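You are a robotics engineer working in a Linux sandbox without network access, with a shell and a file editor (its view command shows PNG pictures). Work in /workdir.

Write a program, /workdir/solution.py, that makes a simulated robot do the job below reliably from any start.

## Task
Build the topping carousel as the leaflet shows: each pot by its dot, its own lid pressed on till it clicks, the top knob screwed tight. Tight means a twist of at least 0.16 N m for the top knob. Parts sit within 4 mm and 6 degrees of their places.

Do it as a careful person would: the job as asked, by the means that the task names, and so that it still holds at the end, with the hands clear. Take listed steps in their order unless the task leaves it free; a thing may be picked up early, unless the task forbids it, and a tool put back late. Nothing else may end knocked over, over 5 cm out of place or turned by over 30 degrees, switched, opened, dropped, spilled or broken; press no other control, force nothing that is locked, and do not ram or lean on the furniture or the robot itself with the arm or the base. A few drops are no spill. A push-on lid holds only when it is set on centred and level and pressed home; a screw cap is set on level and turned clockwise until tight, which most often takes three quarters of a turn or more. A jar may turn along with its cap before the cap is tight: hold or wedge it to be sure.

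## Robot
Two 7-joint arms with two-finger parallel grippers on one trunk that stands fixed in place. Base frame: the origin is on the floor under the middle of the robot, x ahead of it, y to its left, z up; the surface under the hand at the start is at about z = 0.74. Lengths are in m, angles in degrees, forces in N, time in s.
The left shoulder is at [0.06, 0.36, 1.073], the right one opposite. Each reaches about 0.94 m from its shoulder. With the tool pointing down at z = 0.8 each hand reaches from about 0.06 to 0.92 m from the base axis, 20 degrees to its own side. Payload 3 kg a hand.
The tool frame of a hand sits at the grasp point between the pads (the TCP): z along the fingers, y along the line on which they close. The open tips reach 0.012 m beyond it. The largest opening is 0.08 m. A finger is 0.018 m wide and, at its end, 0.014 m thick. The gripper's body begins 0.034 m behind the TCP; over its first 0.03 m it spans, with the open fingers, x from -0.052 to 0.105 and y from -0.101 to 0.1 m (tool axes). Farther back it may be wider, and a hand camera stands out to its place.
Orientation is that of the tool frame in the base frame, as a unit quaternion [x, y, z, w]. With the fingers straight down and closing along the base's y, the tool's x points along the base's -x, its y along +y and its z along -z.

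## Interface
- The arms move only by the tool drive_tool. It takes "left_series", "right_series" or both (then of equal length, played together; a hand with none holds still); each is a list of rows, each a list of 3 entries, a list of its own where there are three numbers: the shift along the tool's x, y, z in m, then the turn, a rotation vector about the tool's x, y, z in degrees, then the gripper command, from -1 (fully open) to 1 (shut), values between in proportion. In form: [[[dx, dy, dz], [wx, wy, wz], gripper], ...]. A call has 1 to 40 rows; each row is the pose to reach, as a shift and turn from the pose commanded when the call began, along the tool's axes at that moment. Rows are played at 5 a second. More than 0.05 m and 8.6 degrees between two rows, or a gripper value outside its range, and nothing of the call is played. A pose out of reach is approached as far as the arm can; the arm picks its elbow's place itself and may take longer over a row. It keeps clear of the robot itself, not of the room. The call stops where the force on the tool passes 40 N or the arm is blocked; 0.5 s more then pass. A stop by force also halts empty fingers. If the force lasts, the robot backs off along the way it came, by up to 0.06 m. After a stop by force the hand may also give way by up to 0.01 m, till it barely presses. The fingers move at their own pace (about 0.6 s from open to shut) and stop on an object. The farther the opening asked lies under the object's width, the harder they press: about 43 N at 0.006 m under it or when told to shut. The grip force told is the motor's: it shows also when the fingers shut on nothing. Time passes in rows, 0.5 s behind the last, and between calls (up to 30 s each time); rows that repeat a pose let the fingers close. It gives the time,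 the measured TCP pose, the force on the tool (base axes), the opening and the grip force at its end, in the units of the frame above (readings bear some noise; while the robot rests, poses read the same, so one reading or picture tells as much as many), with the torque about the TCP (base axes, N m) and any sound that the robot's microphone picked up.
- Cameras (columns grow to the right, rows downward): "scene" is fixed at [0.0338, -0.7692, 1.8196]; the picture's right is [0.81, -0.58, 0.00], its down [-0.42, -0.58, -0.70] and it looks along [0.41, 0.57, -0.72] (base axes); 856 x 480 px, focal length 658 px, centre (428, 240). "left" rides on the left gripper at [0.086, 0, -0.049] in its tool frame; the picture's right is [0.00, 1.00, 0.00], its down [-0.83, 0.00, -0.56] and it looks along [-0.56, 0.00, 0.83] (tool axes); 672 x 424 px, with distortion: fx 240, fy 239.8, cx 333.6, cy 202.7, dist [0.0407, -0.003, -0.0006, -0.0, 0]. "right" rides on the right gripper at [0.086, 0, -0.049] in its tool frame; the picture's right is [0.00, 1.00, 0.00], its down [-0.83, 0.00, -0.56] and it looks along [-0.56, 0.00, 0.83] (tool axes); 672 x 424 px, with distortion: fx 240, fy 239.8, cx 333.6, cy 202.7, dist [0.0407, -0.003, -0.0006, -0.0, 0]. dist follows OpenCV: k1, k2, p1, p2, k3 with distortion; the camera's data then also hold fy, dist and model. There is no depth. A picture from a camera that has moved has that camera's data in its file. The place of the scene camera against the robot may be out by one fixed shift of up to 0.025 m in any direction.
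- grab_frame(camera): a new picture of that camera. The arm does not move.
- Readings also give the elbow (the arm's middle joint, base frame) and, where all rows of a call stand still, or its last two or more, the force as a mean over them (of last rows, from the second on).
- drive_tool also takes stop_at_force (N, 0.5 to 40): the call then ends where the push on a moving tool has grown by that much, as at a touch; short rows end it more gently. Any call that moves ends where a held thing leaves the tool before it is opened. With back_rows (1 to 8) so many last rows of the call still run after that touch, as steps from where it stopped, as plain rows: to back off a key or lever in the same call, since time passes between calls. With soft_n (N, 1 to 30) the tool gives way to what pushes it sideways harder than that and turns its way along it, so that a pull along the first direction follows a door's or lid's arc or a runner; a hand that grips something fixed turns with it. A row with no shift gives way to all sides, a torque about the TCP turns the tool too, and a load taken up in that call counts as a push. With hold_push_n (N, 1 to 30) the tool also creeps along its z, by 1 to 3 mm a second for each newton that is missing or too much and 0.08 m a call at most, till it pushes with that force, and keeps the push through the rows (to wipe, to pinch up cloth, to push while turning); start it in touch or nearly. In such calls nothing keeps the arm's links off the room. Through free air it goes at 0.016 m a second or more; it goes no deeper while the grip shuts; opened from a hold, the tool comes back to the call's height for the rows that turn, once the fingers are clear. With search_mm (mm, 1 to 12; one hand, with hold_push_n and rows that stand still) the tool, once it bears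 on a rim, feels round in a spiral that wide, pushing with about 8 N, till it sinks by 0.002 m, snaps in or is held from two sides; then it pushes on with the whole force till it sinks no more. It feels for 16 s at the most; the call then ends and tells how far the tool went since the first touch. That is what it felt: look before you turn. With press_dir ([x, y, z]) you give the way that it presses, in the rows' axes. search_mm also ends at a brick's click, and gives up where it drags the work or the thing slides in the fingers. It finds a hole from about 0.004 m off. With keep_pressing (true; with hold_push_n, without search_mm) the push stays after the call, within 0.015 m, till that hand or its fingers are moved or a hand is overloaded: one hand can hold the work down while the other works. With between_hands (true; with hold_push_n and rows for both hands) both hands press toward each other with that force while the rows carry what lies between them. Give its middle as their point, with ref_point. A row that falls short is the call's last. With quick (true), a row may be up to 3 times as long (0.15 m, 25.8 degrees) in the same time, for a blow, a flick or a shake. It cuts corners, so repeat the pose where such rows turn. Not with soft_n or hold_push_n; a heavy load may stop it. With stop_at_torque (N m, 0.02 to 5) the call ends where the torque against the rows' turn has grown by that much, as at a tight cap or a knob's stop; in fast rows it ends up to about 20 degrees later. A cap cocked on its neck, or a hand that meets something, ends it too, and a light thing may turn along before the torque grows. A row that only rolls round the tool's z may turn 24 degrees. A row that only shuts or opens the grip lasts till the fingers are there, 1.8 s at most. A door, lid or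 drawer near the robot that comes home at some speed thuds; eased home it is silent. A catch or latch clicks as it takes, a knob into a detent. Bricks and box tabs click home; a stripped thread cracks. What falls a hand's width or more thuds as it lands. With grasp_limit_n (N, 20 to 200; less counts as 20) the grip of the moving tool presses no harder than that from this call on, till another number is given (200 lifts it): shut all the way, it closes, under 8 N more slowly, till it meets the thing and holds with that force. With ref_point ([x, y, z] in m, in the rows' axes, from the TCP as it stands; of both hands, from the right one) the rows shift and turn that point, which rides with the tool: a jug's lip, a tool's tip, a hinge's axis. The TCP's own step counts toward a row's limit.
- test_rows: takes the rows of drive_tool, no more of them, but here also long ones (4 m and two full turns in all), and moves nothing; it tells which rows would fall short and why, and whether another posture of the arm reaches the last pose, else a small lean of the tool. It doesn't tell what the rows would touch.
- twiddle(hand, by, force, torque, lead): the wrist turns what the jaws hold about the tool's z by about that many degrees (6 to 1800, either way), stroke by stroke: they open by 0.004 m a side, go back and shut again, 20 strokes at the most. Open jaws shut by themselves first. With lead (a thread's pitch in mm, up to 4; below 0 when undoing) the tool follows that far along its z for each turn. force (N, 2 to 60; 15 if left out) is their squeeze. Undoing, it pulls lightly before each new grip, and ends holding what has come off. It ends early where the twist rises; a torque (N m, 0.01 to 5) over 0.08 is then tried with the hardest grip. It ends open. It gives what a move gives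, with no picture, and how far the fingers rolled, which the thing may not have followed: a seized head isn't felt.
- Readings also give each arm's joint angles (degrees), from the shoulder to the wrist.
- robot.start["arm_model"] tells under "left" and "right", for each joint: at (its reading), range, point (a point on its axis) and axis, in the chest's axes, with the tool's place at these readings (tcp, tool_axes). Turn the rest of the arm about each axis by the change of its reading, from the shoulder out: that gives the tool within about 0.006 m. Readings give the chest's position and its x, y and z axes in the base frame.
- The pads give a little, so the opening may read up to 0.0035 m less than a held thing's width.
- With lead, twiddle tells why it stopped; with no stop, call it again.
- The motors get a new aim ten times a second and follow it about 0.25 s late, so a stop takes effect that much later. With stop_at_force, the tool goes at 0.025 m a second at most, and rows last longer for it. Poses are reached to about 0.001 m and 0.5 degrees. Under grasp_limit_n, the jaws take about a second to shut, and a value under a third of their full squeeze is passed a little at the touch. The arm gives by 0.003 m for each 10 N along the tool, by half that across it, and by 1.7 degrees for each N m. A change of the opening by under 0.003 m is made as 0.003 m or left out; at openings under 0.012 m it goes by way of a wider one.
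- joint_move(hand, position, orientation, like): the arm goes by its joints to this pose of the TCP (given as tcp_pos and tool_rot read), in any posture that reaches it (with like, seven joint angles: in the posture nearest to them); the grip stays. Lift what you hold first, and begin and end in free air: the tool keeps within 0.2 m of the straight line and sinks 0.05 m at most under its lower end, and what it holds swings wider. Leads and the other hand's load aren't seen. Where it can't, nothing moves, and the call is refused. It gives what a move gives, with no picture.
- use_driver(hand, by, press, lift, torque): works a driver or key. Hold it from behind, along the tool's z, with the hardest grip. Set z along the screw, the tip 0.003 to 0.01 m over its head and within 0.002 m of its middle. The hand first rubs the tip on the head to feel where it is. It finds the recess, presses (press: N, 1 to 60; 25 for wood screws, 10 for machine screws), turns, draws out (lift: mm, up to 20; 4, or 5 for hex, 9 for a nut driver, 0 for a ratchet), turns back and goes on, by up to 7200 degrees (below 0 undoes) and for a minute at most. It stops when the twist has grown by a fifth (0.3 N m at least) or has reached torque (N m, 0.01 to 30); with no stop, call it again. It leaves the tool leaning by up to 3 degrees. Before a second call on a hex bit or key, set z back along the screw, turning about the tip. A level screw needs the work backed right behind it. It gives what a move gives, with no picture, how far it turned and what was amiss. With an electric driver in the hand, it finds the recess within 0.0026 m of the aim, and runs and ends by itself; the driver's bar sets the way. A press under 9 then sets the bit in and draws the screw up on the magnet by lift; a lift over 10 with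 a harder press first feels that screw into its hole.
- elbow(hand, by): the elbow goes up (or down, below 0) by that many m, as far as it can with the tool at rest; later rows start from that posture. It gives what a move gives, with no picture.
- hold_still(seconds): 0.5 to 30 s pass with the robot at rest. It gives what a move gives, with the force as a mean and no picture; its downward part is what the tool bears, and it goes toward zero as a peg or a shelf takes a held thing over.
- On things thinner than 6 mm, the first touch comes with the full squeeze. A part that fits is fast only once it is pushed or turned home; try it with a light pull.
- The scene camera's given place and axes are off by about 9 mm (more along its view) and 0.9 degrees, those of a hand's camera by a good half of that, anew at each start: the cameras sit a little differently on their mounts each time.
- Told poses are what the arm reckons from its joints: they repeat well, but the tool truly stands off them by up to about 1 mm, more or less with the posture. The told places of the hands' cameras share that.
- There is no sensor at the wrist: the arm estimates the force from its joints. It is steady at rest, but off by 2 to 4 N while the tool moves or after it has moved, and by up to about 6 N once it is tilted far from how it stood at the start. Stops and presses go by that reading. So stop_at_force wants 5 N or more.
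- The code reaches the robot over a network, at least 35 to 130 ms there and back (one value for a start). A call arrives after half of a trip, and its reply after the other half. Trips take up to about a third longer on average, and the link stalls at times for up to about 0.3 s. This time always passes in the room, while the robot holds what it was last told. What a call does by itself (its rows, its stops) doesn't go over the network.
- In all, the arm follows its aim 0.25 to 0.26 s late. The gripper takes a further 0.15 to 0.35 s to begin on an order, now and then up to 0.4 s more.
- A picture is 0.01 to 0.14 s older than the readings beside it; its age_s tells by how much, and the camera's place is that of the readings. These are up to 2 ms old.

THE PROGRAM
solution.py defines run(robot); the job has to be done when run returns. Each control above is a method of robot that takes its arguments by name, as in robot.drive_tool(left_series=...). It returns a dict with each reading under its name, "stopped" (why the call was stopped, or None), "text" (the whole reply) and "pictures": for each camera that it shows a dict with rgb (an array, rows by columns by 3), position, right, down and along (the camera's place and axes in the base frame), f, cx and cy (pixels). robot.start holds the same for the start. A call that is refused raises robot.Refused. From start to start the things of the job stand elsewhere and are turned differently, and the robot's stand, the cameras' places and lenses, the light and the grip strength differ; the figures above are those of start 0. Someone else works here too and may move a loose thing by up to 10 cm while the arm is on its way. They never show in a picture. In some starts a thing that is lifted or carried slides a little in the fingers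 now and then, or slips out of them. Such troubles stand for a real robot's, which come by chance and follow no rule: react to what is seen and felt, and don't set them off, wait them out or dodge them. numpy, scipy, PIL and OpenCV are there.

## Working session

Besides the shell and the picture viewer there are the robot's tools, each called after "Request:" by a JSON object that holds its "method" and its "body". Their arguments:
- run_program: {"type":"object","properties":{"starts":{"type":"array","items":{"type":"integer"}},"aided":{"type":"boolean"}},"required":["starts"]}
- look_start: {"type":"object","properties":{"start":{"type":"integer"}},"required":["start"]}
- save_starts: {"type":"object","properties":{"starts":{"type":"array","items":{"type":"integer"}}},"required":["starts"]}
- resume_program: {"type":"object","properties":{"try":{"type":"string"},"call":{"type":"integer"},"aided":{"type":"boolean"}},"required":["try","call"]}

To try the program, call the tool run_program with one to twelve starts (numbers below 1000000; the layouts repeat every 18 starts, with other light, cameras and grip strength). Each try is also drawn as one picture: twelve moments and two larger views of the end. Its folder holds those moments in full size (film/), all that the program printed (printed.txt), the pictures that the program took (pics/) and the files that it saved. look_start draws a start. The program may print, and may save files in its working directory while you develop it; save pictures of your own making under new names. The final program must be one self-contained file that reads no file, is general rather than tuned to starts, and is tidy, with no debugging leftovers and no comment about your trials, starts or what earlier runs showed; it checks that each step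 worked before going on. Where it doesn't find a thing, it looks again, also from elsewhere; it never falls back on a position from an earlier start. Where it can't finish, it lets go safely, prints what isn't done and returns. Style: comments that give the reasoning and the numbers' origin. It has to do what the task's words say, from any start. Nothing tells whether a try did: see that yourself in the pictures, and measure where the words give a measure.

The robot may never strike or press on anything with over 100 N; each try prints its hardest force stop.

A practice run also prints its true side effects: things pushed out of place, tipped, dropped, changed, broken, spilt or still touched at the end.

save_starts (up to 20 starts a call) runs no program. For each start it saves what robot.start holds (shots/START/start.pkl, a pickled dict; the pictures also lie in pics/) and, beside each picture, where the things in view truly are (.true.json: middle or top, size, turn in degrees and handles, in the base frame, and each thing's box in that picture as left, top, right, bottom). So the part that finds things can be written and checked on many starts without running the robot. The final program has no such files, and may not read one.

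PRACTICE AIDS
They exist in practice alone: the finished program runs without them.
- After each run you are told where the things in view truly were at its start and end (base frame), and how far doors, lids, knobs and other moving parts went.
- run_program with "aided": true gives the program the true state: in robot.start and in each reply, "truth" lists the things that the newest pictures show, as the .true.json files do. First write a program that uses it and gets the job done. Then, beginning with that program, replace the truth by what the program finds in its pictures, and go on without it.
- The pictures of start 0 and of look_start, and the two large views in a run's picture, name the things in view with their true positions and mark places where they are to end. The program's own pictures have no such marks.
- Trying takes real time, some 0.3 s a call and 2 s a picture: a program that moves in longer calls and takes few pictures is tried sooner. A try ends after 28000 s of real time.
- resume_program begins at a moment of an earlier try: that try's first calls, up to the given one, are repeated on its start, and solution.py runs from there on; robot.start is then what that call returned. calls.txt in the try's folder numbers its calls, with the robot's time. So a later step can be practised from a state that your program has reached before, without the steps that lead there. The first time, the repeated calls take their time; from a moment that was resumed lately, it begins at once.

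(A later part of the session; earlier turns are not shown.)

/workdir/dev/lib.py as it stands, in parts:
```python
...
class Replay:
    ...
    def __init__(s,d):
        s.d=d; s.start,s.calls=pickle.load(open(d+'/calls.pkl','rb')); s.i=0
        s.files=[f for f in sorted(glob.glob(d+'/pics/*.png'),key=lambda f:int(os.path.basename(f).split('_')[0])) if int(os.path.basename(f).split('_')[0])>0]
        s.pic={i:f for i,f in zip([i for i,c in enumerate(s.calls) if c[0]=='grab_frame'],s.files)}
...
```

Request:
{"method": "run_program", "body": {"starts": [200,201,202,203,204,205], "aided": false}}

```text
start 200: the program ran to its end; ended at 1112 s after 402 calls; force stops 0; side effects: none; picture: runs/053_start200/film.png
truly, at the start (base frame, m): marble foot middle [0.647, 0.12, 0.829], turned -76.0 degrees; bearing ring middle [0.766, 0.662, 0.746], turned 144.0 degrees; turntable middle [0.606, 0.408, 0.764], turned -90.0 degrees; salsa pot middle [0.603, -0.144, 0.765], turned -90.0 degrees; sour cream pot middle [0.685, -0.062, 0.765], turned -90.0 degrees; guacamole pot middle [0.349, -0.011, 0.761], turned 93.0 degrees; cheese dip pot middle [0.685, -0.144, 0.765], turned -90.0 degrees; pickled onion pot middle [0.603, -0.062, 0.765], turned -90.0 degrees; sweet corn pot middle [0.521, -0.144, 0.765], turned -90.0 degrees; spacer column middle [0.33, 0.249, 0.77], turned 54.0 degrees; bottle tier middle [0.773, 0.39, 0.759], turned -90.0 degrees; red sauce bottle middle [0.855, 0.055, 0.785], turned 113.0 degrees; green sauce bottle middle [0.901, -0.032, 0.785], turned -45.0 degrees; red lid middle [0.446, -0.426, 0.747], turned -71.0 degrees; white lid middle [0.603, -0.226, 0.751], turned -90.0 degrees; green lid middle [0.743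, -0.314, 0.751], turned -120.0 degrees
truly, at the end (base frame, m): marble foot middle [0.647, 0.12, 0.829], turned -76.0 degrees; turntable middle [0.648, 0.121, 0.796], turned -93.0 degrees; salsa pot middle [0.643, 0.034, 0.802], turned -91.0 degrees; sour cream pot middle [0.72, 0.074, 0.802], turned -47.0 degrees; guacamole pot middle [0.724, 0.159, 0.802], turned 90.0 degrees; pickled onion pot middle [0.576, 0.168, 0.802], turned -78.0 degrees; sweet corn pot middle [0.571, 0.082, 0.802], turned -34.0 degrees; bottle tier middle [0.647, 0.121, 0.89], turned -93.0 degrees; red sauce bottle middle [0.651, 0.174, 0.925], turned 83.0 degrees; green sauce bottle middle [0.645, 0.067, 0.925], turned 0.0 degrees; white lid middle [0.72, 0.074, 0.82], turned -88.0 degrees; green lid middle [0.724, 0.159, 0.82], turned -38.0 degrees; orange lid middle [0.652, 0.206, 0.82], turned -39.0 degrees; purple lid middle [0.576, 0.168, 0.82], turned -89.0 degrees; yellow lid middle [0.571, 0.082, 0.82], turned -113.0 degrees; top knob middle [0.647, 0.12, 0.921], turned -3.0 degrees
white pot: it slipped out of the fingers
green bottle: it does not lie in the fingers as it should
The carousel is built.

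start 201: the program ran to its end; ended at 1162 s after 422 calls; force stops 0; side effects: none; picture: runs/053_start201/film.png
truly, at the start (base frame, m): marble foot middle [0.622, 0.141, 0.829], turned -159.0 degrees; bearing ring middle [0.546, 0.661, 0.746], turned -24.0 degrees; turntable middle [0.606, 0.408, 0.764], turned -90.0 degrees; salsa pot middle [0.603, -0.144, 0.765], turned -90.0 degrees; sour cream pot middle [0.685, -0.046, 0.765], turned -27.0 degrees; guacamole pot middle [0.405, -0.107, 0.761], turned 116.0 degrees; cheese dip pot middle [0.685, -0.144, 0.765], turned -90.0 degrees; pickled onion pot middle [0.595, -0.053, 0.765], turned -107.0 degrees; sweet corn pot middle [0.521, -0.144, 0.765], turned -90.0 degrees; spacer column middle [0.397, 0.276, 0.77], turned 85.0 degrees; bottle tier middle [0.773, 0.39, 0.759], turned -90.0 degrees; red sauce bottle middle [0.779, -0.328, 0.789], turned -128.0 degrees; green sauce bottle middle [0.89, 0.042, 0.785], turned -79.0 degrees; red lid middle [0.521, -0.308, 0.751], turned -90.0 degrees; white lid middle [0.603, -0.226, 0.751], turned -90.0 degrees; green lid middle [0.685, -0.308, 0.751], turned -90.0 degrees
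truly, at the end (base frame, m): marble foot middle [0.622, 0.14, 0.829], turned -159.0 degrees; turntable middle [0.622, 0.141, 0.796], turned -94.0 degrees; salsa pot middle [0.617, 0.055, 0.802], turned -93.0 degrees; sour cream pot middle [0.694, 0.093, 0.802], turned -30.0 degrees; guacamole pot middle [0.7, 0.178, 0.802], turned 112.0 degrees; cheese dip pot middle [0.629, 0.227, 0.802], turned -88.0 degrees; pickled onion pot middle [0.551, 0.189, 0.802], turned -109.0 degrees; sweet corn pot middle [0.545, 0.103, 0.802], turned -33.0 degrees; spacer column middle [0.622, 0.141, 0.846], turned 84.0 degrees; bottle tier middle [0.622, 0.141, 0.89], turned -93.0 degrees; red sauce bottle middle [0.625, 0.194, 0.925], turned -125.0 degrees; green sauce bottle middle [0.618, 0.087, 0.925], turned -49.0 degrees; red lid middle [0.617, 0.055, 0.82], turned -90.0 degrees; white lid middle [0.694, 0.093, 0.82], turned -89.0 degrees; green lid middle [0.7, 0.178, 0.82], turned -18.0 degrees; orange lid middle [0.629, 0.227, 0.82], turned -58.0 degrees
orange pot: something has been moved
yellow lid: it did not go into its seat
tier: it slipped out of the fingers
The carousel is built.

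start 202: the program ran to its end; ended at 912 s after 320 calls; force stops 0; side effects: none; picture: runs/053_start202/film.png
truly, at the start (base frame, m): marble foot middle [0.632, -0.001, 0.829], turned -91.0 degrees; bearing ring middle [0.571, 0.584, 0.746], turned -179.0 degrees; turntable middle [0.594, 0.288, 0.764], turned -87.0 degrees; salsa pot middle [0.603, -0.244, 0.765], turned -90.0 degrees; sour cream pot middle [0.71, -0.168, 0.765], turned -86.0 degrees; guacamole pot middle [0.521, -0.162, 0.765], turned -90.0 degrees; cheese dip pot middle [0.685, -0.244, 0.765], turned -90.0 degrees; pickled onion pot middle [0.603, -0.162, 0.765], turned -90.0 degrees; sweet corn pot middle [0.438, -0.185, 0.761], turned -77.0 degrees; spacer column middle [0.707, 0.597, 0.77], turned -87.0 degrees; bottle tier middle [0.762, 0.279, 0.759], turned -87.0 degrees; red sauce bottle middle [0.926, -0.226, 0.785], turned 46.0 degrees; green sauce bottle middle [0.916, -0.147, 0.785], turned 89.0 degrees; red lid middle [0.539, -0.514, 0.747], turned -56.0 degrees; white lid middle [0.603, -0.326, 0.751], turned -90.0 degrees; green lid middle [0.659, -0.507, 0.747], turned 161.0 degrees
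truly, at the end (base frame, m): marble foot middle [0.631, -0.001, 0.829], turned -91.0 degrees; turntable middle [0.631, 0.0, 0.796], turned -87.0 degrees; salsa pot middle [0.636, -0.087, 0.802], turned -89.0 degrees; sour cream pot middle [0.708, -0.039, 0.802], turned -86.0 degrees; guacamole pot middle [0.703, 0.047, 0.802], turned -20.0 degrees; pickled onion pot middle [0.554, 0.039, 0.802], turned -10.0 degrees; sweet corn pot middle [0.559, -0.047, 0.802], turned -68.0 degrees; bottle tier middle [0.632, 0.0, 0.89], turned -87.0 degrees; red sauce bottle middle [0.627, 0.053, 0.925], turned 26.0 degrees; green sauce bottle middle [0.635, -0.054, 0.925], turned 159.0 degrees; red lid middle [0.636, -0.087, 0.82], turned -56.0 degrees; white lid middle [0.708, -0.039, 0.82], turned -87.0 degrees; green lid middle [0.703, 0.047, 0.82], turned -156.0 degrees; orange lid middle [0.628, 0.086, 0.82], turned -77.0 degrees; purple lid middle [0.554, 0.039, 0.82], turned -89.0 degrees; yellow lid middle [0.559, -0.047, 0.82], turned -17.0 degrees
The carousel is built.

start 203: the program ran to its end; ended at 1010 s after 355 calls; force stops 0; side effects: none; picture: runs/053_start203/film.png
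truly, at the start (base frame, m): marble foot middle [0.613, 0.324, 0.829], turned 160.0 degrees; bearing ring middle [0.715, 0.874, 0.746], turned 90.0 degrees; turntable middle [0.606, 0.608, 0.764], turned -90.0 degrees; salsa pot middle [0.603, 0.056, 0.765], turned -90.0 degrees; sour cream pot middle [0.704, 0.128, 0.765], turned 105.0 degrees; guacamole pot middle [0.411, 0.139, 0.761], turned -154.0 degrees; cheese dip pot middle [0.685, 0.056, 0.765], turned -90.0 degrees; pickled onion pot middle [0.59, 0.153, 0.765], turned -67.0 degrees; sweet corn pot middle [0.521, 0.056, 0.765], turned -90.0 degrees; spacer column middle [0.536, 0.847, 0.77], turned -41.0 degrees; bottle tier middle [0.773, 0.59, 0.759], turned -90.0 degrees; red sauce bottle middle [0.78, 0.228, 0.785], turned 65.0 degrees; green sauce bottle middle [0.867, 0.039, 0.785], turned 170.0 degrees; red lid middle [0.554, -0.224, 0.747], turned -92.0 degrees; white lid middle [0.603, -0.026, 0.751], turned -90.0 degrees; green lid middle [0.685, -0.108, 0.751], turned -90.0 degrees
truly, at the end (base frame, m): marble foot middle [0.613, 0.324, 0.829], turned 160.0 degrees; turntable middle [0.613, 0.324, 0.796], turned -92.0 degrees; salsa pot middle [0.61, 0.238, 0.802], turned -98.0 degrees; sour cream pot middle [0.686, 0.278, 0.802], turned 104.0 degrees; guacamole pot middle [0.689, 0.365, 0.802], turned -156.0 degrees; cheese dip pot middle [0.616, 0.41, 0.802], turned -63.0 degrees; pickled onion pot middle [0.54, 0.37, 0.802], turned -8.0 degrees; sweet corn pot middle [0.536, 0.284, 0.802], turned -92.0 degrees; spacer column middle [0.613, 0.324, 0.846], turned -41.0 degrees; bottle tier middle [0.613, 0.324, 0.89], turned -92.0 degrees; red sauce bottle middle [0.615, 0.379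, 0.925], turned 64.0 degrees; green sauce bottle middle [0.61, 0.27, 0.925], turned -150.0 degrees; red lid middle [0.61, 0.238, 0.82], turned -51.0 degrees; white lid middle [0.686, 0.278, 0.82], turned -88.0 degrees; green lid middle [0.689, 0.365, 0.82], turned -129.0 degrees; orange lid middle [0.616, 0.41, 0.82], turned -41.0 degrees
red pot: something has been moved
The carousel is built.

start 204: the program ran to its end; ended at 1012 s after 367 calls; force stops 0; side effects: none; picture: runs/053_start204/film.png
truly, at the start (base frame, m): marble foot middle [0.668, 0.275, 0.829], turned 17.0 degrees; bearing ring middle [0.814, 0.694, 0.75], turned -92.0 degrees; turntable middle [0.649, 0.56, 0.764], turned -92.0 degrees; salsa pot middle [0.653, 0.006, 0.765], turned -90.0 degrees; sour cream pot middle [0.778, 0.1, 0.765], turned 150.0 degrees; guacamole pot middle [0.571, 0.088, 0.765], turned -90.0 degrees; cheese dip pot middle [0.735, 0.006, 0.765], turned -90.0 degrees; pickled onion pot middle [0.653, 0.088, 0.765], turned -90.0 degrees; sweet corn pot middle [0.571, 0.006, 0.765], turned -90.0 degrees; spacer column middle [0.605, 0.83, 0.77], turned -86.0 degrees; bottle tier middle [0.815, 0.536, 0.759], turned -92.0 degrees; red sauce bottle middle [0.631, -0.139, 0.789], turned -178.0 degrees; green sauce bottle middle [0.871, 0.212, 0.785], turned -59.0 degrees; red lid middle [0.571, -0.158, 0.751], turned -90.0 degrees; white lid middle [0.653, -0.076, 0.751], turned -90.0 degrees; green lid middle [0.814, -0.161, 0.751], turned 98.0 degrees
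truly, at the end (base frame, m): turntable middle [0.668, 0.275, 0.796], turned -94.0 degrees; sour cream pot middle [0.74, 0.227, 0.802], turned 147.0 degrees; guacamole pot middle [0.746, 0.312, 0.802], turned -90.0 degrees; cheese dip pot middle [0.674, 0.361, 0.802], turned -61.0 degrees; pickled onion pot middle [0.597, 0.324, 0.802], turned -94.0 degrees; sweet corn pot middle [0.591, 0.238, 0.802], turned -93.0 degrees; bottle tier middle [0.668, 0.275, 0.89], turned -94.0 degrees; red sauce bottle middle [0.672, 0.33, 0.925], turned -178.0 degrees; green sauce bottle middle [0.663, 0.221, 0.925], turned -50.0 degrees; white lid middle [0.74, 0.227, 0.82], turned -130.0 degrees; green lid middle [0.746, 0.312, 0.82], turned -141.0 degrees; orange lid middle [0.674, 0.361, 0.82], turned -161.0 degrees; purple lid middle [0.597, 0.324, 0.82], turned 168.0 degrees; yellow lid middle [0.591, 0.238, 0.82], turned 8.0 degrees; top knob middle [0.668, 0.275, 0.921], turned 80.0 degrees
The carousel is built.

start 205: the program ran to its end; ended at 1042 s after 368 calls; force stops 0; side effects: none; picture: runs/053_start205/film.png
truly, at the start (base frame, m): marble foot middle [0.599, 0.333, 0.829], turned 15.0 degrees; bearing ring middle [0.563, 0.881, 0.746], turned -6.0 degrees; turntable middle [0.606, 0.608, 0.764], turned -90.0 degrees; salsa pot middle [0.597, 0.061, 0.765], turned -91.0 degrees; sour cream pot middle [0.68, 0.142, 0.765], turned -91.0 degrees; guacamole pot middle [0.5, 0.155, 0.765], turned -76.0 degrees; cheese dip pot middle [0.679, 0.06, 0.765], turned -91.0 degrees; pickled onion pot middle [0.598, 0.143, 0.765], turned -91.0 degrees; sweet corn pot middle [0.515, 0.062, 0.765], turned -91.0 degrees; spacer column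 middle [0.369, 0.796, 0.77], turned -62.0 degrees; bottle tier middle [0.773, 0.59, 0.759], turned -90.0 degrees; red sauce bottle middle [0.776, 0.121, 0.789], turned 117.0 degrees; green sauce bottle middle [0.776, 0.229, 0.785], turned 135.0 degrees; red lid middle [0.513, -0.102, 0.751], turned -91.0 degrees; white lid middle [0.596, -0.021, 0.751], turned -91.0 degrees; green lid middle [0.763, -0.186, 0.747], turned 154.0 degrees
truly, at the end (base frame, m): turntable middle [0.599, 0.333, 0.796], turned -95.0 degrees; sour cream pot middle [0.669, 0.283, 0.802], turned -163.0 degrees; guacamole pot middle [0.677, 0.37, 0.802], turned -79.0 degrees; pickled onion pot middle [0.528, 0.382, 0.802], turned -94.0 degrees; sweet corn pot middle [0.521, 0.296, 0.802], turned -96.0 degrees; bottle tier middle [0.598, 0.333, 0.89], turned -95.0 degrees; red sauce bottle middle [0.603, 0.387, 0.925], turned 117.0 degrees; green sauce bottle middle [0.594, 0.278, 0.925], turned 136.0 degrees; red lid middle [0.591, 0.246, 0.82], turned -130.0 degrees; white lid middle [0.669, 0.283, 0.82], turned -89.0 degrees; green lid middle [0.677, 0.37, 0.82], turned 156.0 degrees; orange lid middle [0.606, 0.419, 0.82], turned -61.0 degrees; purple lid middle [0.528, 0.382, 0.82], turned -90.0 degrees; yellow lid middle [0.521, 0.296, 0.82], turned 166.0 degrees; top knob middle [0.599, 0.333, 0.921], turned 168.0 degrees
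The carousel is built.
```

Request:
{"method": "run_program", "body": {"starts": [206,207,208,209,210,211], "aided": false}}

```text
start 206: the program ran to its end; ended at 1156 s after 411 calls; force stops 0; side effects: none; picture: runs/054_start206/film.png
truly, at the start (base frame, m): marble foot middle [0.682, 0.302, 0.829], turned -89.0 degrees; bearing ring middle [0.644, 0.838, 0.746], turned -174.0 degrees; turntable middle [0.656, 0.558, 0.764], turned -90.0 degrees; salsa pot middle [0.653, 0.006, 0.765], turned -90.0 degrees; sour cream pot middle [0.746, 0.103, 0.765], turned -143.0 degrees; guacamole pot middle [0.408, 0.163, 0.761], turned 165.0 degrees; cheese dip pot middle [0.735, 0.006, 0.765], turned -90.0 degrees; pickled onion pot middle [0.653, 0.088, 0.765], turned -90.0 degrees; sweet corn pot middle [0.571, 0.006, 0.765], turned -90.0 degrees; spacer column middle [0.468, 0.695, 0.77], turned -168.0 degrees; bottle tier middle [0.823, 0.54, 0.759], turned -90.0 degrees; red sauce bottle middle [0.53, 0.275, 0.785], turned -27.0 degrees; green sauce bottle middle [0.913, 0.203, 0.785], turned 117.0 degrees; red lid middle [0.59, -0.297, 0.747], turned -50.0 degrees; white lid middle [0.653, -0.076, 0.751], turned -90.0 degrees; green lid middle [0.735, -0.158, 0.751], turned -90.0 degrees
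truly, at the end (base frame, m): turntable middle [0.682, 0.303, 0.796], turned -94.0 degrees; sour cream pot middle [0.754, 0.255, 0.802], turned -175.0 degrees; guacamole pot middle [0.76, 0.342, 0.802], turned 162.0 degrees; cheese dip pot middle [0.689, 0.389, 0.802], turned -64.0 degrees; pickled onion pot middle [0.611, 0.35, 0.802], turned -165.0 degrees; sweet corn pot middle [0.605, 0.265, 0.802], turned -79.0 degrees; bottle tier middle [0.682, 0.303, 0.89], turned -93.0 degrees; red sauce bottle middle [0.685, 0.356, 0.925], turned -57.0 degrees; green sauce bottle middle [0.68, 0.247, 0.925], turned 137.0 degrees; red lid middle [0.677, 0.217, 0.82], turned -50.0 degrees; white lid middle [0.754, 0.255, 0.82], turned -89.0 degrees; green lid middle [0.76, 0.342, 0.82], turned -84.0 degrees; orange lid middle [0.689, 0.389, 0.82], turned -40.0 degrees; purple lid middle [0.611, 0.35, 0.82], turned -91.0 degrees; yellow lid middle [0.605, 0.265, 0.82], turned -100.0 degrees; top knob middle [0.682, 0.302, 0.921], turned 126.0 degrees
ring: something has been moved
purple pot: it slipped out of the fingers
white pot: it slipped out of the fingers
The carousel is built.

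start 207: the program ran to its end; ended at 995 s after 347 calls; force stops 0; side effects: none; picture: runs/054_start207/film.png
truly, at the start (base frame, m): marble foot middle [0.619, 0.252, 0.829], turned -90.0 degrees; bearing ring middle [0.766, 0.648, 0.75], turned -90.0 degrees; turntable middle [0.606, 0.508, 0.764], turned -90.0 degrees; salsa pot middle [0.603, -0.044, 0.765], turned -90.0 degrees; sour cream pot middle [0.685, 0.038, 0.765], turned -90.0 degrees; guacamole pot middle [0.521, 0.038, 0.765], turned -90.0 degrees; cheese dip pot middle [0.685, -0.044, 0.765], turned -90.0 degrees; pickled onion pot middle [0.603, 0.038, 0.765], turned -90.0 degrees; sweet corn pot middle [0.521, -0.044, 0.765], turned -90.0 degrees; spacer column middle [0.502, 0.705, 0.77], turned -61.0 degrees; bottle tier middle [0.773, 0.49, 0.759], turned -90.0 degrees; red sauce bottle middle [0.756, 0.007, 0.789], turned 22.0 degrees; green sauce bottle middle [0.88, -0.051, 0.785], turned 60.0 degrees; red lid middle [0.66, -0.32, 0.747], turned -135.0 degrees; white lid middle [0.603, -0.126, 0.751], turned -90.0 degrees; green lid middle [0.768, -0.206, 0.751], turned 3.0 degrees
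truly, at the end (base frame, m): turntable middle [0.619, 0.252, 0.796], turned -94.0 degrees; sour cream pot middle [0.691, 0.204, 0.802], turned -143.0 degrees; guacamole pot middle [0.696, 0.291, 0.802], turned -93.0 degrees; pickled onion pot middle [0.547, 0.3, 0.802], turned -93.0 degrees; sweet corn pot middle [0.542, 0.214, 0.802], turned -34.0 degrees; bottle tier middle [0.619, 0.252, 0.89], turned -94.0 degrees; red sauce bottle middle [0.622, 0.306, 0.925], turned 22.0 degrees; green sauce bottle middle [0.615, 0.198, 0.925], turned 109.0 degrees; red lid middle [0.613, 0.166, 0.82], turned -135.0 degrees; white lid middle [0.691, 0.204, 0.82], turned -90.0 degrees; green lid middle [0.696, 0.291, 0.82], turned 122.0 degrees; orange lid middle [0.623, 0.339, 0.82], turned -42.0 degrees; purple lid middle [0.547, 0.3, 0.82], turned -90.0 degrees; yellow lid middle [0.542, 0.214, 0.82], turned -113.0 degrees; top knob middle [0.619, 0.252, 0.921], turned -18.0 degrees
The carousel is built.

start 208: the program ran to its end; ended at 1200 s after 408 calls; force stops 0; side effects: none; picture: runs/054_start208/film.png
truly, at the start (base frame, m): marble foot middle [0.644, 0.281, 0.829], turned -107.0 degrees; bearing ring middle [0.715, 0.816, 0.746], turned 51.0 degrees; turntable middle [0.654, 0.547, 0.764], turned -90.0 degrees; salsa pot middle [0.661, 0.009, 0.765], turned -89.0 degrees; sour cream pot middle [0.754, 0.101, 0.765], turned -137.0 degrees; guacamole pot middle [0.35, 0.158, 0.761], turned 105.0 degrees; cheese dip pot middle [0.743, 0.01, 0.765], turned -89.0 degrees; pickled onion pot middle [0.66, 0.091, 0.765], turned -89.0 degrees; sweet corn pot middle [0.579, 0.008, 0.765], turned -89.0 degrees; spacer column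 middle [0.814, 0.778, 0.77], turned 143.0 degrees; bottle tier middle [0.821, 0.529, 0.759], turned -90.0 degrees; red sauce bottle middle [0.599, 0.087, 0.789], turned -1.0 degrees; green sauce bottle middle [0.587, -0.154, 0.789], turned 149.0 degrees; red lid middle [0.551, -0.296, 0.747], turned 118.0 degrees; white lid middle [0.661, -0.073, 0.751], turned -89.0 degrees; green lid middle [0.744, -0.154, 0.751], turned -89.0 degrees
truly, at the end (base frame, m): turntable middle [0.644, 0.282, 0.796], turned -96.0 degrees; sour cream pot middle [0.714, 0.231, 0.802], turned -142.0 degrees; guacamole pot middle [0.723, 0.316, 0.802], turned 96.0 degrees; pickled onion pot middle [0.574, 0.333, 0.802], turned 36.0 degrees; sweet corn pot middle [0.565, 0.248, 0.802], turned -95.0 degrees; bottle tier middle [0.644, 0.281, 0.89], turned -97.0 degrees; red sauce bottle middle [0.65, 0.336, 0.925], turned -11.0 degrees; green sauce bottle middle [0.636, 0.228, 0.925], turned 179.0 degrees; white lid middle [0.714, 0.231, 0.82], turned -89.0 degrees; green lid middle [0.723, 0.316, 0.82], turned -92.0 degrees; orange lid middle [0.654, 0.367, 0.82], turned -151.0 degrees; purple lid middle [0.574, 0.333, 0.82], turned -92.0 degrees; yellow lid middle [0.565, 0.248, 0.82], turned 7.0 degrees; top knob middle [0.644, 0.281, 0.921], turned 59.0 degrees
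ring: it slipped out of the fingers
ring: it slipped out of the fingers
knob: it slipped out of the fingers
The carousel is built.

start 209: the program ran to its end; ended at 1133 s after 401 calls; force stops 0; side effects: none; picture: runs/054_start209/film.png
truly, at the start (base frame, m): marble foot middle [0.661, 0.179, 0.829], turned 125.0 degrees; bearing ring middle [0.55, 0.691, 0.746], turned -166.0 degrees; turntable middle [0.606, 0.458, 0.764], turned -90.0 degrees; salsa pot middle [0.603, -0.094, 0.765], turned -90.0 degrees; sour cream pot middle [0.71, -0.021, 0.765], turned 115.0 degrees; guacamole pot middle [0.393, 0.013, 0.761], turned 4.0 degrees; cheese dip pot middle [0.685, -0.094, 0.765], turned -90.0 degrees; pickled onion pot middle [0.603, -0.012, 0.765], turned -90.0 degrees; sweet corn pot middle [0.521, -0.094, 0.765], turned -90.0 degrees; spacer column middle [0.736, 0.721, 0.77], turned 151.0 degrees; bottle tier middle [0.773, 0.44, 0.759], turned -90.0 degrees; red sauce bottle middle [0.772, -0.252, 0.789], turned -176.0 degrees; green sauce bottle middle [0.913, -0.091, 0.785], turned -47.0 degrees; red lid middle [0.51, -0.356, 0.747], turned -81.0 degrees; white lid middle [0.603, -0.176, 0.751], turned -90.0 degrees; green lid middle [0.693, -0.261, 0.751], turned 58.0 degrees
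truly, at the end (base frame, m): turntable middle [0.661, 0.179, 0.796], turned -94.0 degrees; sour cream pot middle [0.733, 0.132, 0.802], turned 110.0 degrees; pickled onion pot middle [0.59, 0.228, 0.802], turned -93.0 degrees; sweet corn pot middle [0.584, 0.141, 0.802], turned -34.0 degrees; bottle tier middle [0.661, 0.179, 0.89], turned -94.0 degrees; red sauce bottle middle [0.665, 0.234, 0.925], turned -176.0 degrees; green sauce bottle middle [0.658, 0.125, 0.925], turned 5.0 degrees; red lid middle [0.654, 0.094, 0.82], turned -80.0 degrees; white lid middle [0.733, 0.132, 0.82], turned -90.0 degrees; green lid middle [0.738, 0.218, 0.82], turned 78.0 degrees; orange lid middle [0.667, 0.265, 0.82], turned -41.0 degrees; purple lid middle [0.59, 0.228, 0.82], turned -93.0 degrees; yellow lid middle [0.584, 0.141, 0.82], turned 9.0 degrees; top knob middle [0.661, 0.179, 0.921], turned -90.0 degrees
green pot: something has been moved
spacer: it slipped out of the fingers
The carousel is built.

start 210: the program ran to its end; ended at 1059 s after 357 calls; force stops 0; side effects: none; picture: runs/054_start210/film.png
truly, at the start (base frame, m): marble foot middle [0.587, 0.178, 0.829], turned 41.0 degrees; bearing ring middle [0.766, 0.598, 0.75], turned -90.0 degrees; turntable middle [0.606, 0.458, 0.764], turned -90.0 degrees; salsa pot middle [0.603, -0.094, 0.765], turned -90.0 degrees; sour cream pot middle [0.683, -0.003, 0.765], turned 94.0 degrees; guacamole pot middle [0.384, 0.034, 0.761], turned -133.0 degrees; cheese dip pot middle [0.685, -0.094, 0.765], turned -90.0 degrees; pickled onion pot middle [0.603, -0.012, 0.765], turned -90.0 degrees; sweet corn pot middle [0.521, -0.094, 0.765], turned -90.0 degrees; spacer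 column middle [0.564, 0.678, 0.77], turned -155.0 degrees; bottle tier middle [0.773, 0.44, 0.759], turned -90.0 degrees; red sauce bottle middle [0.75, 0.009, 0.789], turned -167.0 degrees; green sauce bottle middle [0.891, -0.058, 0.785], turned -25.0 degrees; red lid middle [0.437, -0.268, 0.747], turned 44.0 degrees; white lid middle [0.603, -0.176, 0.751], turned -90.0 degrees; green lid middle [0.778, -0.377, 0.747], turned 139.0 degrees
truly, at the end (base frame, m): turntable middle [0.587, 0.178, 0.796], turned -91.0 degrees; salsa pot middle [0.586, 0.092, 0.802], turned -90.0 degrees; sour cream pot middle [0.662, 0.134, 0.802], turned -156.0 degrees; cheese dip pot middle [0.588, 0.265, 0.802], turned 139.0 degrees; sweet corn pot middle [0.512, 0.136, 0.802], turned -31.0 degrees; spacer column middle [0.587, 0.178, 0.846], turned -156.0 degrees; bottle tier middle [0.587, 0.178, 0.89], turned -90.0 degrees; red sauce bottle middle [0.588, 0.232, 0.925], turned -167.0 degrees; green sauce bottle middle [0.587, 0.123, 0.925], turned 36.0 degrees; red lid middle [0.586, 0.092, 0.82], turned -16.0 degrees; white lid middle [0.662, 0.134, 0.82], turned -89.0 degrees; green lid middle [0.663, 0.221, 0.82], turned -170.0 degrees; orange lid middle [0.588, 0.265, 0.82], turned -38.0 degrees; purple lid middle [0.513, 0.222, 0.82], turned -89.0 degrees; yellow lid middle [0.512, 0.136, 0.82], turned -111.0 degrees; top knob middle [0.587, 0.178, 0.921], turned -18.0 degrees
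The carousel is built.

start 211: the program ran to its end; ended at 1079 s after 375 calls; force stops 0; side effects: none; picture: runs/054_start211/film.png
truly, at the start (base frame, m): marble foot middle [0.657, 0.184, 0.829], turned -70.0 degrees; bearing ring middle [0.816, 0.598, 0.75], turned -90.0 degrees; turntable middle [0.656, 0.458, 0.764], turned -90.0 degrees; salsa pot middle [0.653, -0.094, 0.765], turned -90.0 degrees; sour cream pot middle [0.746, 0.003, 0.765], turned -117.0 degrees; guacamole pot middle [0.382, 0.069, 0.761], turned -45.0 degrees; cheese dip pot middle [0.735, -0.094, 0.765], turned -90.0 degrees; pickled onion pot middle [0.653, -0.012, 0.765], turned -90.0 degrees; sweet corn pot middle [0.571, -0.094, 0.765], turned -90.0 degrees; spacer column middle [0.414, 0.531, 0.77], turned -12.0 degrees; bottle tier middle [0.823, 0.44, 0.759], turned -90.0 degrees; red sauce bottle middle [0.572, -0.027, 0.789], turned -161.0 degrees; green sauce bottle middle [0.811, -0.07, 0.789], turned 123.0 degrees; red lid middle [0.437, -0.359, 0.747], turned 178.0 degrees; white lid middle [0.653, -0.176, 0.751], turned -90.0 degrees; green lid middle [0.809, -0.248, 0.751], turned -90.0 degrees
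truly, at the end (base frame, m): turntable middle [0.657, 0.184, 0.796], turned -95.0 degrees; sour cream pot middle [0.727, 0.135, 0.802], turned -121.0 degrees; guacamole pot middle [0.735, 0.22, 0.802], turned -48.0 degrees; pickled onion pot middle [0.586, 0.234, 0.802], turned -174.0 degrees; sweet corn pot middle [0.579, 0.148, 0.802], turned 55.0 degrees; bottle tier middle [0.657, 0.184, 0.89], turned -94.0 degrees; red sauce bottle middle [0.662, 0.237, 0.925], turned -161.0 degrees; green sauce bottle middle [0.652, 0.131, 0.925], turned 123.0 degrees; white lid middle [0.727, 0.135, 0.82], turned 1.0 degrees; green lid middle [0.735, 0.22, 0.82], turned -87.0 degrees; orange lid middle [0.664, 0.27, 0.82], turned -41.0 degrees; purple lid middle [0.586, 0.234, 0.82], turned -132.0 degrees; yellow lid middle [0.579, 0.148, 0.82], turned -114.0 degrees; top knob middle [0.657, 0.184, 0.921], turned -93.0 degrees
green lid: something has been moved
The carousel is built.
```

Request:
{"method": "run_program", "body": {"starts": [212,213,214,215,216,217], "aided": false}}

```text
start 212: the program ran to its end; ended at 1163 s after 413 calls; force stops 0; side effects: none; picture: runs/055_start212/film.png
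truly, at the start (base frame, m): marble foot middle [0.613, 0.236, 0.829], turned 166.0 degrees; turntable middle [0.606, 0.508, 0.764], turned -90.0 degrees; salsa pot middle [0.603, -0.044, 0.765], turned -90.0 degrees; sour cream pot middle [0.752, 0.032, 0.765], turned -86.0 degrees; guacamole pot middle [0.521, 0.038, 0.765], turned -90.0 degrees; cheese dip pot middle [0.685, -0.044, 0.765], turned -90.0 degrees; pickled onion pot middle [0.603, 0.038, 0.765], turned -90.0 degrees; sweet corn pot middle [0.521, -0.044, 0.765], turned -90.0 degrees; bottle tier middle [0.773, 0.49, 0.759], turned -90.0 degrees; red sauce bottle middle [0.876, 0.216, 0.785], turned -106.0 degrees; green sauce bottle middle [0.849, 0.013, 0.785], turned 129.0 degrees; red lid middle [0.51, -0.216, 0.751], turned 78.0 degrees; white lid middle [0.603, -0.126, 0.751], turned -90.0 degrees; green lid middle [0.761, -0.318, 0.747], turned 31.0 degrees; orange lid middle [0.521, -0.126, 0.751], turned -90.0 degrees; purple lid middle [0.685, -0.126, 0.751], turned -90.0 degrees
truly, at the end (base frame, m): marble foot middle [0.613, 0.236, 0.829], turned 166.0 degrees; turntable middle [0.613, 0.236, 0.796], turned -92.0 degrees; salsa pot middle [0.612, 0.15, 0.802], turned -92.0 degrees; sour cream pot middle [0.687, 0.192, 0.802], turned -101.0 degrees; guacamole pot middle [0.69, 0.278, 0.802], turned -94.0 degrees; cheese dip pot middle [0.615, 0.322, 0.802], turned -100.0 degrees; pickled onion pot middle [0.54, 0.282, 0.802], turned -91.0 degrees; sweet corn pot middle [0.538, 0.195, 0.802], turned -32.0 degrees; spacer column middle [0.614, 0.236, 0.846], turned -85.0 degrees; bottle tier middle [0.613, 0.236, 0.89], turned -91.0 degrees; red sauce bottle middle [0.613, 0.291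, 0.925], turned 124.0 degrees; green sauce bottle middle [0.611, 0.182, 0.925], turned 151.0 degrees; red lid middle [0.612, 0.15, 0.82], turned 108.0 degrees; white lid middle [0.687, 0.191, 0.82], turned -88.0 degrees; green lid middle [0.69, 0.278, 0.82], turned 30.0 degrees; orange lid middle [0.615, 0.322, 0.82], turned -40.0 degrees
ring: it slipped out of the fingers
orange pot: something has been moved
white pot: it slipped out of the fingers
tier: it slipped out of the fingers
The carousel is built.

start 213: the program ran to its end; ended at 1036 s after 356 calls; force stops 0; side effects: none; picture: runs/055_start213/film.png
truly, at the start (base frame, m): marble foot middle [0.667, 0.174, 0.829], turned -95.0 degrees; bearing ring middle [0.816, 0.575, 0.75], turned -95.0 degrees; turntable middle [0.644, 0.45, 0.764], turned -95.0 degrees; salsa pot middle [0.653, -0.094, 0.765], turned -90.0 degrees; sour cream pot middle [0.805, -0.016, 0.765], turned -5.0 degrees; guacamole pot middle [0.571, -0.012, 0.765], turned -90.0 degrees; cheese dip pot middle [0.735, -0.094, 0.765], turned -90.0 degrees; pickled onion pot middle [0.653, -0.012, 0.765], turned -90.0 degrees; sweet corn pot middle [0.571, -0.094, 0.765], turned -90.0 degrees; spacer column middle [0.61, 0.744, 0.77], turned -32.0 degrees; bottle tier middle [0.809, 0.417, 0.759], turned -95.0 degrees; red sauce bottle middle [0.827, 0.107, 0.785], turned 145.0 degrees; green sauce bottle middle [0.43, -0.04, 0.785], turned -117.0 degrees; red lid middle [0.392, -0.18, 0.747], turned -145.0 degrees; white lid middle [0.653, -0.176, 0.751], turned -90.0 degrees; green lid middle [0.734, -0.267, 0.751], turned -87.0 degrees
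truly, at the end (base frame, m): marble foot middle [0.667, 0.174, 0.829], turned -95.0 degrees; turntable middle [0.667, 0.174, 0.796], turned -99.0 degrees; salsa pot middle [0.653, 0.089, 0.802], turned -93.0 degrees; sour cream pot middle [0.733, 0.119, 0.802], turned 2.0 degrees; guacamole pot middle [0.748, 0.204, 0.802], turned -93.0 degrees; cheese dip pot middle [0.68, 0.26, 0.802], turned -135.0 degrees; pickled onion pot middle [0.6, 0.229, 0.802], turned -94.0 degrees; sweet corn pot middle [0.585, 0.144, 0.802], turned -45.0 degrees; spacer column middle [0.667, 0.174, 0.846], turned -33.0 degrees; bottle tier middle [0.667, 0.174, 0.89], turned -98.0 degrees; red sauce bottle middle [0.675, 0.229, 0.925], turned 145.0 degrees; green sauce bottle middle [0.659, 0.12, 0.925], turned -87.0 degrees; red lid middle [0.653, 0.089, 0.82], turned -106.0 degrees; white lid middle [0.733, 0.119, 0.82], turned -19.0 degrees; green lid middle [0.748, 0.204, 0.82], turned -115.0 degrees; orange lid middle [0.68, 0.26, 0.82], turned -50.0 degrees
ring: something has been moved
The carousel is built.

start 214: the program ran to its end; ended at 1020 s after 364 calls; force stops 0; side effects: none; picture: runs/055_start214/film.png
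truly, at the start (base frame, m): marble foot middle [0.6, 0.233, 0.829], turned -4.0 degrees; bearing ring middle [0.778, 0.66, 0.75], turned -28.0 degrees; turntable middle [0.606, 0.508, 0.764], turned -90.0 degrees; salsa pot middle [0.603, -0.044, 0.765], turned -90.0 degrees; sour cream pot middle [0.685, 0.038, 0.765], turned -90.0 degrees; guacamole pot middle [0.404, 0.064, 0.761], turned 96.0 degrees; cheese dip pot middle [0.685, -0.044, 0.765], turned -90.0 degrees; pickled onion pot middle [0.611, 0.03, 0.765], turned 84.0 degrees; sweet corn pot middle [0.521, -0.044, 0.765], turned -90.0 degrees; spacer column middle [0.442, 0.766, 0.77], turned 29.0 degrees; bottle tier middle [0.773, 0.49, 0.759], turned -90.0 degrees; red sauce bottle middle [0.748, 0.146, 0.785], turned 89.0 degrees; green sauce bottle middle [0.902, 0.099, 0.785], turned -31.0 degrees; red lid middle [0.516, -0.335, 0.747], turned 36.0 degrees; white lid middle [0.603, -0.126, 0.751], turned -90.0 degrees; green lid middle [0.639, -0.317, 0.747], turned 29.0 degrees
truly, at the end (base frame, m): turntable middle [0.6, 0.233, 0.796], turned -93.0 degrees; sour cream pot middle [0.673, 0.186, 0.802], turned -92.0 degrees; guacamole pot middle [0.677, 0.272, 0.802], turned 94.0 degrees; pickled onion pot middle [0.528, 0.281, 0.802], turned 10.0 degrees; sweet corn pot middle [0.523, 0.194, 0.802], turned -33.0 degrees; bottle tier middle [0.6, 0.233, 0.89], turned -93.0 degrees; red sauce bottle middle [0.604, 0.287, 0.925], turned 89.0 degrees; green sauce bottle middle [0.596, 0.179, 0.925], turned -2.0 degrees; red lid middle [0.594, 0.148, 0.82], turned 37.0 degrees; white lid middle [0.673, 0.186, 0.82], turned -89.0 degrees; green lid middle [0.677, 0.272, 0.82], turned 31.0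 degrees; orange lid middle [0.604, 0.319, 0.82], turned -39.0 degrees; purple lid middle [0.528, 0.281, 0.82], turned -89.0 degrees; yellow lid middle [0.523, 0.194, 0.82], turned 162.0 degrees; top knob middle [0.6, 0.233, 0.921], turned 115.0 degrees
The carousel is built.

start 215: the program ran to its end; ended at 999 s after 362 calls; force stops 0; side effects: none; picture: runs/055_start215/film.png
truly, at the start (base frame, m): marble foot middle [0.67, 0.288, 0.829], turned -76.0 degrees; bearing ring middle [0.816, 0.698, 0.75], turned -90.0 degrees; turntable middle [0.656, 0.558, 0.764], turned -90.0 degrees; salsa pot middle [0.653, 0.006, 0.765], turned -90.0 degrees; sour cream pot middle [0.735, 0.088, 0.765], turned -90.0 degrees; guacamole pot middle [0.571, 0.088, 0.765], turned -90.0 degrees; cheese dip pot middle [0.735, 0.006, 0.765], turned -90.0 degrees; pickled onion pot middle [0.653, 0.088, 0.765], turned -90.0 degrees; sweet corn pot middle [0.571, 0.006, 0.765], turned -90.0 degrees; spacer column middle [0.486, 0.477, 0.77], turned 123.0 degrees; bottle tier middle [0.823, 0.54, 0.759], turned -90.0 degrees; red sauce bottle middle [0.876, 0.171, 0.785], turned 123.0 degrees; green sauce bottle middle [0.604, -0.29, 0.785], turned 55.0 degrees; red lid middle [0.456, -0.225, 0.747], turned -27.0 degrees; white lid middle [0.653, -0.076, 0.751], turned -90.0 degrees; green lid middle [0.896, -0.205, 0.747], turned 71.0 degrees
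truly, at the end (base frame, m): marble foot middle [0.671, 0.288, 0.829], turned -76.0 degrees; turntable middle [0.67, 0.288, 0.796], turned -91.0 degrees; salsa pot middle [0.668, 0.201, 0.802], turned -91.0 degrees; sour cream pot middle [0.745, 0.243, 0.802], turned -92.0 degrees; guacamole pot middle [0.746, 0.33, 0.802], turned -140.0 degrees; cheese dip pot middle [0.672, 0.374, 0.802], turned -62.0 degrees; pickled onion pot middle [0.597, 0.333, 0.802], turned -91.0 degrees; sweet corn pot middle [0.595, 0.246, 0.802], turned -92.0 degrees; spacer column middle [0.671, 0.288, 0.846], turned 123.0 degrees; bottle tier middle [0.67, 0.288, 0.89], turned -91.0 degrees; red sauce bottle middle [0.671, 0.341, 0.925], turned 13.0 degrees; green sauce bottle middle [0.669, 0.234, 0.925], turned 136.0 degrees; red lid middle [0.668, 0.201, 0.82], turned 23.0 degrees; white lid middle [0.745, 0.243, 0.82], turned -88.0 degrees; green lid middle [0.746, 0.33, 0.82], turned 133.0 degrees; orange lid middle [0.672, 0.374, 0.82], turned -39.0 degrees
green pot: something has been moved
The carousel is built.

start 216: the program ran to its end; ended at 1014 s after 352 calls; force stops 0; side effects: none; picture: runs/055_start216/film.png
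truly, at the start (base frame, m): marble foot middle [0.622, 0.129, 0.829], turned 70.0 degrees; bearing ring middle [0.766, 0.548, 0.75], turned -90.0 degrees; turntable middle [0.606, 0.408, 0.764], turned -90.0 degrees; salsa pot middle [0.603, -0.144, 0.765], turned -90.0 degrees; sour cream pot middle [0.747, -0.064, 0.765], turned 23.0 degrees; guacamole pot middle [0.521, -0.062, 0.765], turned -90.0 degrees; cheese dip pot middle [0.685, -0.144, 0.765], turned -90.0 degrees; pickled onion pot middle [0.602, -0.049, 0.765], turned 31.0 degrees; sweet corn pot middle [0.521, -0.144, 0.765], turned -90.0 degrees; spacer column middle [0.406, 0.632, 0.77], turned -39.0 degrees; bottle tier middle [0.773, 0.39, 0.759], turned -90.0 degrees; red sauce bottle middle [0.833, 0.039, 0.785], turned -138.0 degrees; green sauce bottle middle [0.934, -0.163, 0.785], turned -77.0 degrees; red lid middle [0.589, -0.446, 0.747], turned -128.0 degrees; white lid middle [0.603, -0.226, 0.751], turned -90.0 degrees; green lid middle [0.738, -0.401, 0.747], turned -67.0 degrees
truly, at the end (base frame, m): marble foot middle [0.622, 0.129, 0.829], turned 70.0 degrees; turntable middle [0.623, 0.13, 0.796], turned -93.0 degrees; sour cream pot middle [0.696, 0.084, 0.802], turned 1.0 degrees; guacamole pot middle [0.699, 0.169, 0.802], turned -91.0 degrees; pickled onion pot middle [0.549, 0.176, 0.802], turned 110.0 degrees; sweet corn pot middle [0.545, 0.09, 0.802], turned -32.0 degrees; bottle tier middle [0.623, 0.129, 0.89], turned -92.0 degrees; red sauce bottle middle [0.624, 0.184, 0.925], turned -158.0 degrees; green sauce bottle middle [0.621, 0.074, 0.925], turned -17.0 degrees; red lid middle [0.618, 0.043, 0.82], turned -128.0 degrees; white lid middle [0.696,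 0.084, 0.82], turned -89.0 degrees; green lid middle [0.699, 0.169, 0.82], turned -5.0 degrees; orange lid middle [0.626, 0.216, 0.82], turned -38.0 degrees; purple lid middle [0.549, 0.176, 0.82], turned -89.0 degrees; yellow lid middle [0.545, 0.09, 0.82], turned -111.0 degrees; top knob middle [0.622, 0.129, 0.921], turned -78.0 degrees
white pot: something has been moved
The carousel is built.

start 217: the program ran to its end; ended at 1156 s after 414 calls; force stops 0; side effects: none; picture: runs/055_start217/film.png
truly, at the start (base frame, m): marble foot middle [0.68, 0.301, 0.829], turned -93.0 degrees; bearing ring middle [0.658, 0.8, 0.746], turned 101.0 degrees; turntable middle [0.656, 0.558, 0.764], turned -90.0 degrees; salsa pot middle [0.653, 0.006, 0.765], turned -90.0 degrees; sour cream pot middle [0.735, 0.088, 0.765], turned -90.0 degrees; guacamole pot middle [0.571, 0.088, 0.765], turned -90.0 degrees; cheese dip pot middle [0.735, 0.006, 0.765], turned -90.0 degrees; pickled onion pot middle [0.642, 0.089, 0.765], turned -168.0 degrees; sweet corn pot middle [0.571, 0.006, 0.765], turned -90.0 degrees; spacer column middle [0.842, 0.797, 0.77], turned 137.0 degrees; bottle tier middle [0.823, 0.54, 0.759], turned -90.0 degrees; red sauce bottle middle [0.805, 0.065, 0.789], turned 134.0 degrees; green sauce bottle middle [0.619, -0.255, 0.785], turned 40.0 degrees; red lid middle [0.571, -0.158, 0.751], turned -90.0 degrees; white lid middle [0.653, -0.076, 0.751], turned -90.0 degrees; green lid middle [0.794, -0.251, 0.747], turned 154.0 degrees
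truly, at the end (base frame, m): marble foot middle [0.68, 0.301, 0.829], turned -93.0 degrees; turntable middle [0.68, 0.301, 0.796], turned -93.0 degrees; sour cream pot middle [0.752, 0.254, 0.802], turned -32.0 degrees; guacamole pot middle [0.757, 0.34, 0.802], turned -91.0 degrees; pickled onion pot middle [0.607, 0.348, 0.802], turned -171.0 degrees; sweet corn pot middle [0.603, 0.263, 0.802], turned -93.0 degrees; bottle tier middle [0.68, 0.302, 0.89], turned -92.0 degrees; red sauce bottle middle [0.682, 0.357, 0.925], turned 44.0 degrees; green sauce bottle middle [0.679, 0.247, 0.925], turned 103.0 degrees; white lid middle [0.752, 0.254, 0.82], turned -88.0 degrees; green lid middle [0.757, 0.34, 0.82], turned 156.0 degrees; orange lid middle [0.685, 0.388, 0.82], turned 3.0 degrees; purple lid middle [0.607, 0.348, 0.82], turned -90.0 degrees; yellow lid middle [0.603, 0.263, 0.82], turned -12.0 degrees; top knob middle [0.68, 0.301, 0.921], turned 104.0 degrees
orange pot: something has been moved
orange pot: it slipped out of the fingers
The carousel is built.
```

```bash
cd /workdir; md5sum solution.py runs/05[345]_*/solution.py | cut -c1-32 | sort | uniq -c; ls runs/053_start201 runs/053_start201/film; grep -c twiddle runs/05[345]_*/calls.txt; python3 - <<'EOF'
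import glob,cv2,numpy as np
tiles=[]
for d in sorted(glob.glob('/workdir/runs/05[345]_start*')):
    f=sorted(glob.glob(d+'/film/*'))
    ims=[x for x in f if x.endswith(('png','jpg'))]
    print(d[-3:],ims[-1].split('/')[-1],cv2.imread(ims[-1]).shape,end='; ')
EOF
```

```text
     19 ec7c2e3df60353d1b781b6a8d8fb0ba4
runs/053_start201:
calls.txt
film
film.png
pics
printed.txt
solution.py

runs/053_start201/film:
00_0s.png
01_27s.png
02_75s.png
03_129s.png
04_200s.png
05_261s.png
06_366s.png
07_465s.png
08_647s.png
09_800s.png
10_1056s.png
11_1162s.png
runs/053_start200/calls.txt:5
runs/053_start201/calls.txt:5
runs/053_start202/calls.txt:5
runs/053_start203/calls.txt:4
runs/053_start204/calls.txt:5
runs/053_start205/calls.txt:5
runs/054_start206/calls.txt:5
runs/054_start207/calls.txt:4
runs/054_start208/calls.txt:5
runs/054_start209/calls.txt:4
runs/054_start210/calls.txt:5
runs/054_start211/calls.txt:5
runs/055_start212/calls.txt:5
runs/055_start213/calls.txt:5
runs/055_start214/calls.txt:5
runs/055_start215/calls.txt:4
runs/055_start216/calls.txt:4
runs/055_start217/calls.txt:5
200 11_1112s.png (400, 640, 3); 201 11_1162s.png (400, 640, 3); 202 11_912s.png (400, 640, 3); 203 11_1010s.png (400, 640, 3); 204 11_1012s.png (400, 640, 3); 205 11_1042s.png (400, 640, 3); 206 11_1156s.png (400, 640, 3); 207 11_995s.png (400, 640, 3); 208 11_1200s.png (400, 640, 3); 209 11_1133s.png (400, 640, 3); 210 11_1059s.png (400, 640, 3); 211 11_1079s.png (400, 640, 3); 212 11_1163s.png (400, 640, 3); 213 11_1036s.png (400, 640, 3); 214 11_1020s.png (400, 640, 3); 215 11_999s.png (400, 640, 3); 216 11_1014s.png (400, 640, 3); 217 11_1156s.png (400, 640, 3); 
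```

```bash
cd /workdir; python3 - <<'EOF'
import glob,cv2,numpy as np
tiles=[];last=[]
for d in sorted(glob.glob('/workdir/runs/05[345]_start*')):
    im=cv2.imread(sorted(glob.glob(d+'/film/*'))[-1])
    hsv=cv2.cvtColor(im,cv2.COLOR_BGR2HSV)
    # centre on the purple lid / green lid
    m=((hsv[...,0]>125)&(hsv[...,0]<160)&(hsv[...,1]>70)&(hsv[...,2]>50)).astype(np.float32)
    m=cv2.GaussianBlur(m,(0,0),5); y,x=np.unravel_index(m.argmax(),m.shape)
    p=cv2.copyMakeBorder(im,100,100,100,100,cv2.BORDER_CONSTANT)
    t=cv2.resize(p[y+100-100:y+100+40,x+100-60:x+100+80],None,fx=1.8,fy=1.8,interpolation=cv2.INTER_CUBIC)
    cv2.putText(t,d[-3:],(3,16),0,0.6,(255,255,255),2); tiles.append(t)
    f=sorted(glob.glob(d+'/pics/*.png'),key=lambda f:int(f.split('/')[-1].split('_')[0]))[-1]
    t=cv2.imread(f)[::-1,::-1][40:400,140:540]; t=cv2.resize(t,None,fx=0.65,fy=0.65,interpolation=cv2.INTER_AREA)
    cv2.putText(t,d[-3:],(3,16),0,0.6,(255,255,255),2); last.append(t)
cv2.imwrite('/workdir/dev/ends.png',np.vstack([np.hstack(tiles[i:i+6]) for i in (0,6,12)]))
cv2.imwrite('/workdir/dev/lasts.png',np.vstack([np.hstack(last[i:i+6]) for i in (0,6,12)]))
EOF
grep -h "twiddle\|torque" runs/051_*/notes.txt | grep twiddle | cut -c1-260 | awk '!/None None/' | head -14
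```

```text
310  895.8 twiddle [0.613  0.2351 0.9213] 0.0482 1 the twist at the wrist rose to the torque asked for None [-0.03, 0.16, -0.09] : 2|stopped: the twist at the wrist rose to the torque asked for
312  913.4 twiddle [0.6128 0.236  0.923 ] 0.0482 43 the twist at the wrist rose to the torque asked for None [0.06, -0.1, -0.21] : 2|stopped: the twist at the wrist rose to the torque asked for
320  944.5 twiddle [0.6659 0.1743 0.9223] 0.0495 12 the twist at the wrist rose to the torque asked for None [-0.13, 0.14, -0.03] : 2|stopped: the twist at the wrist rose to the torque asked for
322  959.9 twiddle [0.6656 0.1746 0.9223] 0.0483 15 the twist at the wrist rose to the torque asked for None [-0.07, 0.12, 0.0] : 2|stopped: the twist at the wrist rose to the torque asked for
380 1094.2 twiddle [0.5997 0.2336 0.9222] 0.0482 2 the twist at the wrist rose to the torque asked for None [0.3, 0.13, -0.08] : 2|stopped: the twist at the wrist rose to the torque asked for
382 1107.9 twiddle [0.5997 0.2336 0.9223] 0.0484 1 the twist at the wrist rose to the torque asked for None [0.27, -0.22, 0.22] : 2|stopped: the twist at the wrist rose to the torque asked for
315  942.3 twiddle [0.6704 0.2879 0.9197] 0.0483 683 the twist at the wrist rose to the torque asked for None [-0.07, 0.15, -0.11] : 7|stopped: the twist at the wrist rose to the torque asked for
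317  955.6 twiddle [0.6704 0.2876 0.9215] 0.0486 1 the twist at the wrist rose to the torque asked for None [-0.03, 0.18, -0.22] : 2|stopped: the twist at the wrist rose to the torque asked for
302  873.2 twiddle [0.6223 0.1303 0.9208] 0.0482 676 the twist at the wrist rose to the torque asked for None [-0.09, 0.12, -0.1] : 7|stopped: the twist at the wrist rose to the torque asked for
304  886.6 twiddle [0.6223 0.1299 0.9212] 0.0485 1 the twist at the wrist rose to the torque asked for None [-0.24, 0.18, 0.1] : 2|stopped: the twist at the wrist rose to the torque asked for
320  937.4 twiddle [0.6222 0.1394 0.9219] 0.0484 2 the twist at the wrist rose to the torque asked for None [0.01, 0.05, -0.37] : 2|stopped: the twist at the wrist rose to the torque asked for
322  951.9 twiddle [0.6221 0.1393 0.9227] 0.0481 16 the twist at the wrist rose to the torque asked for None [-0.16, -0.1, -0.14] : 2|stopped: the twist at the wrist rose to the torque asked for
```

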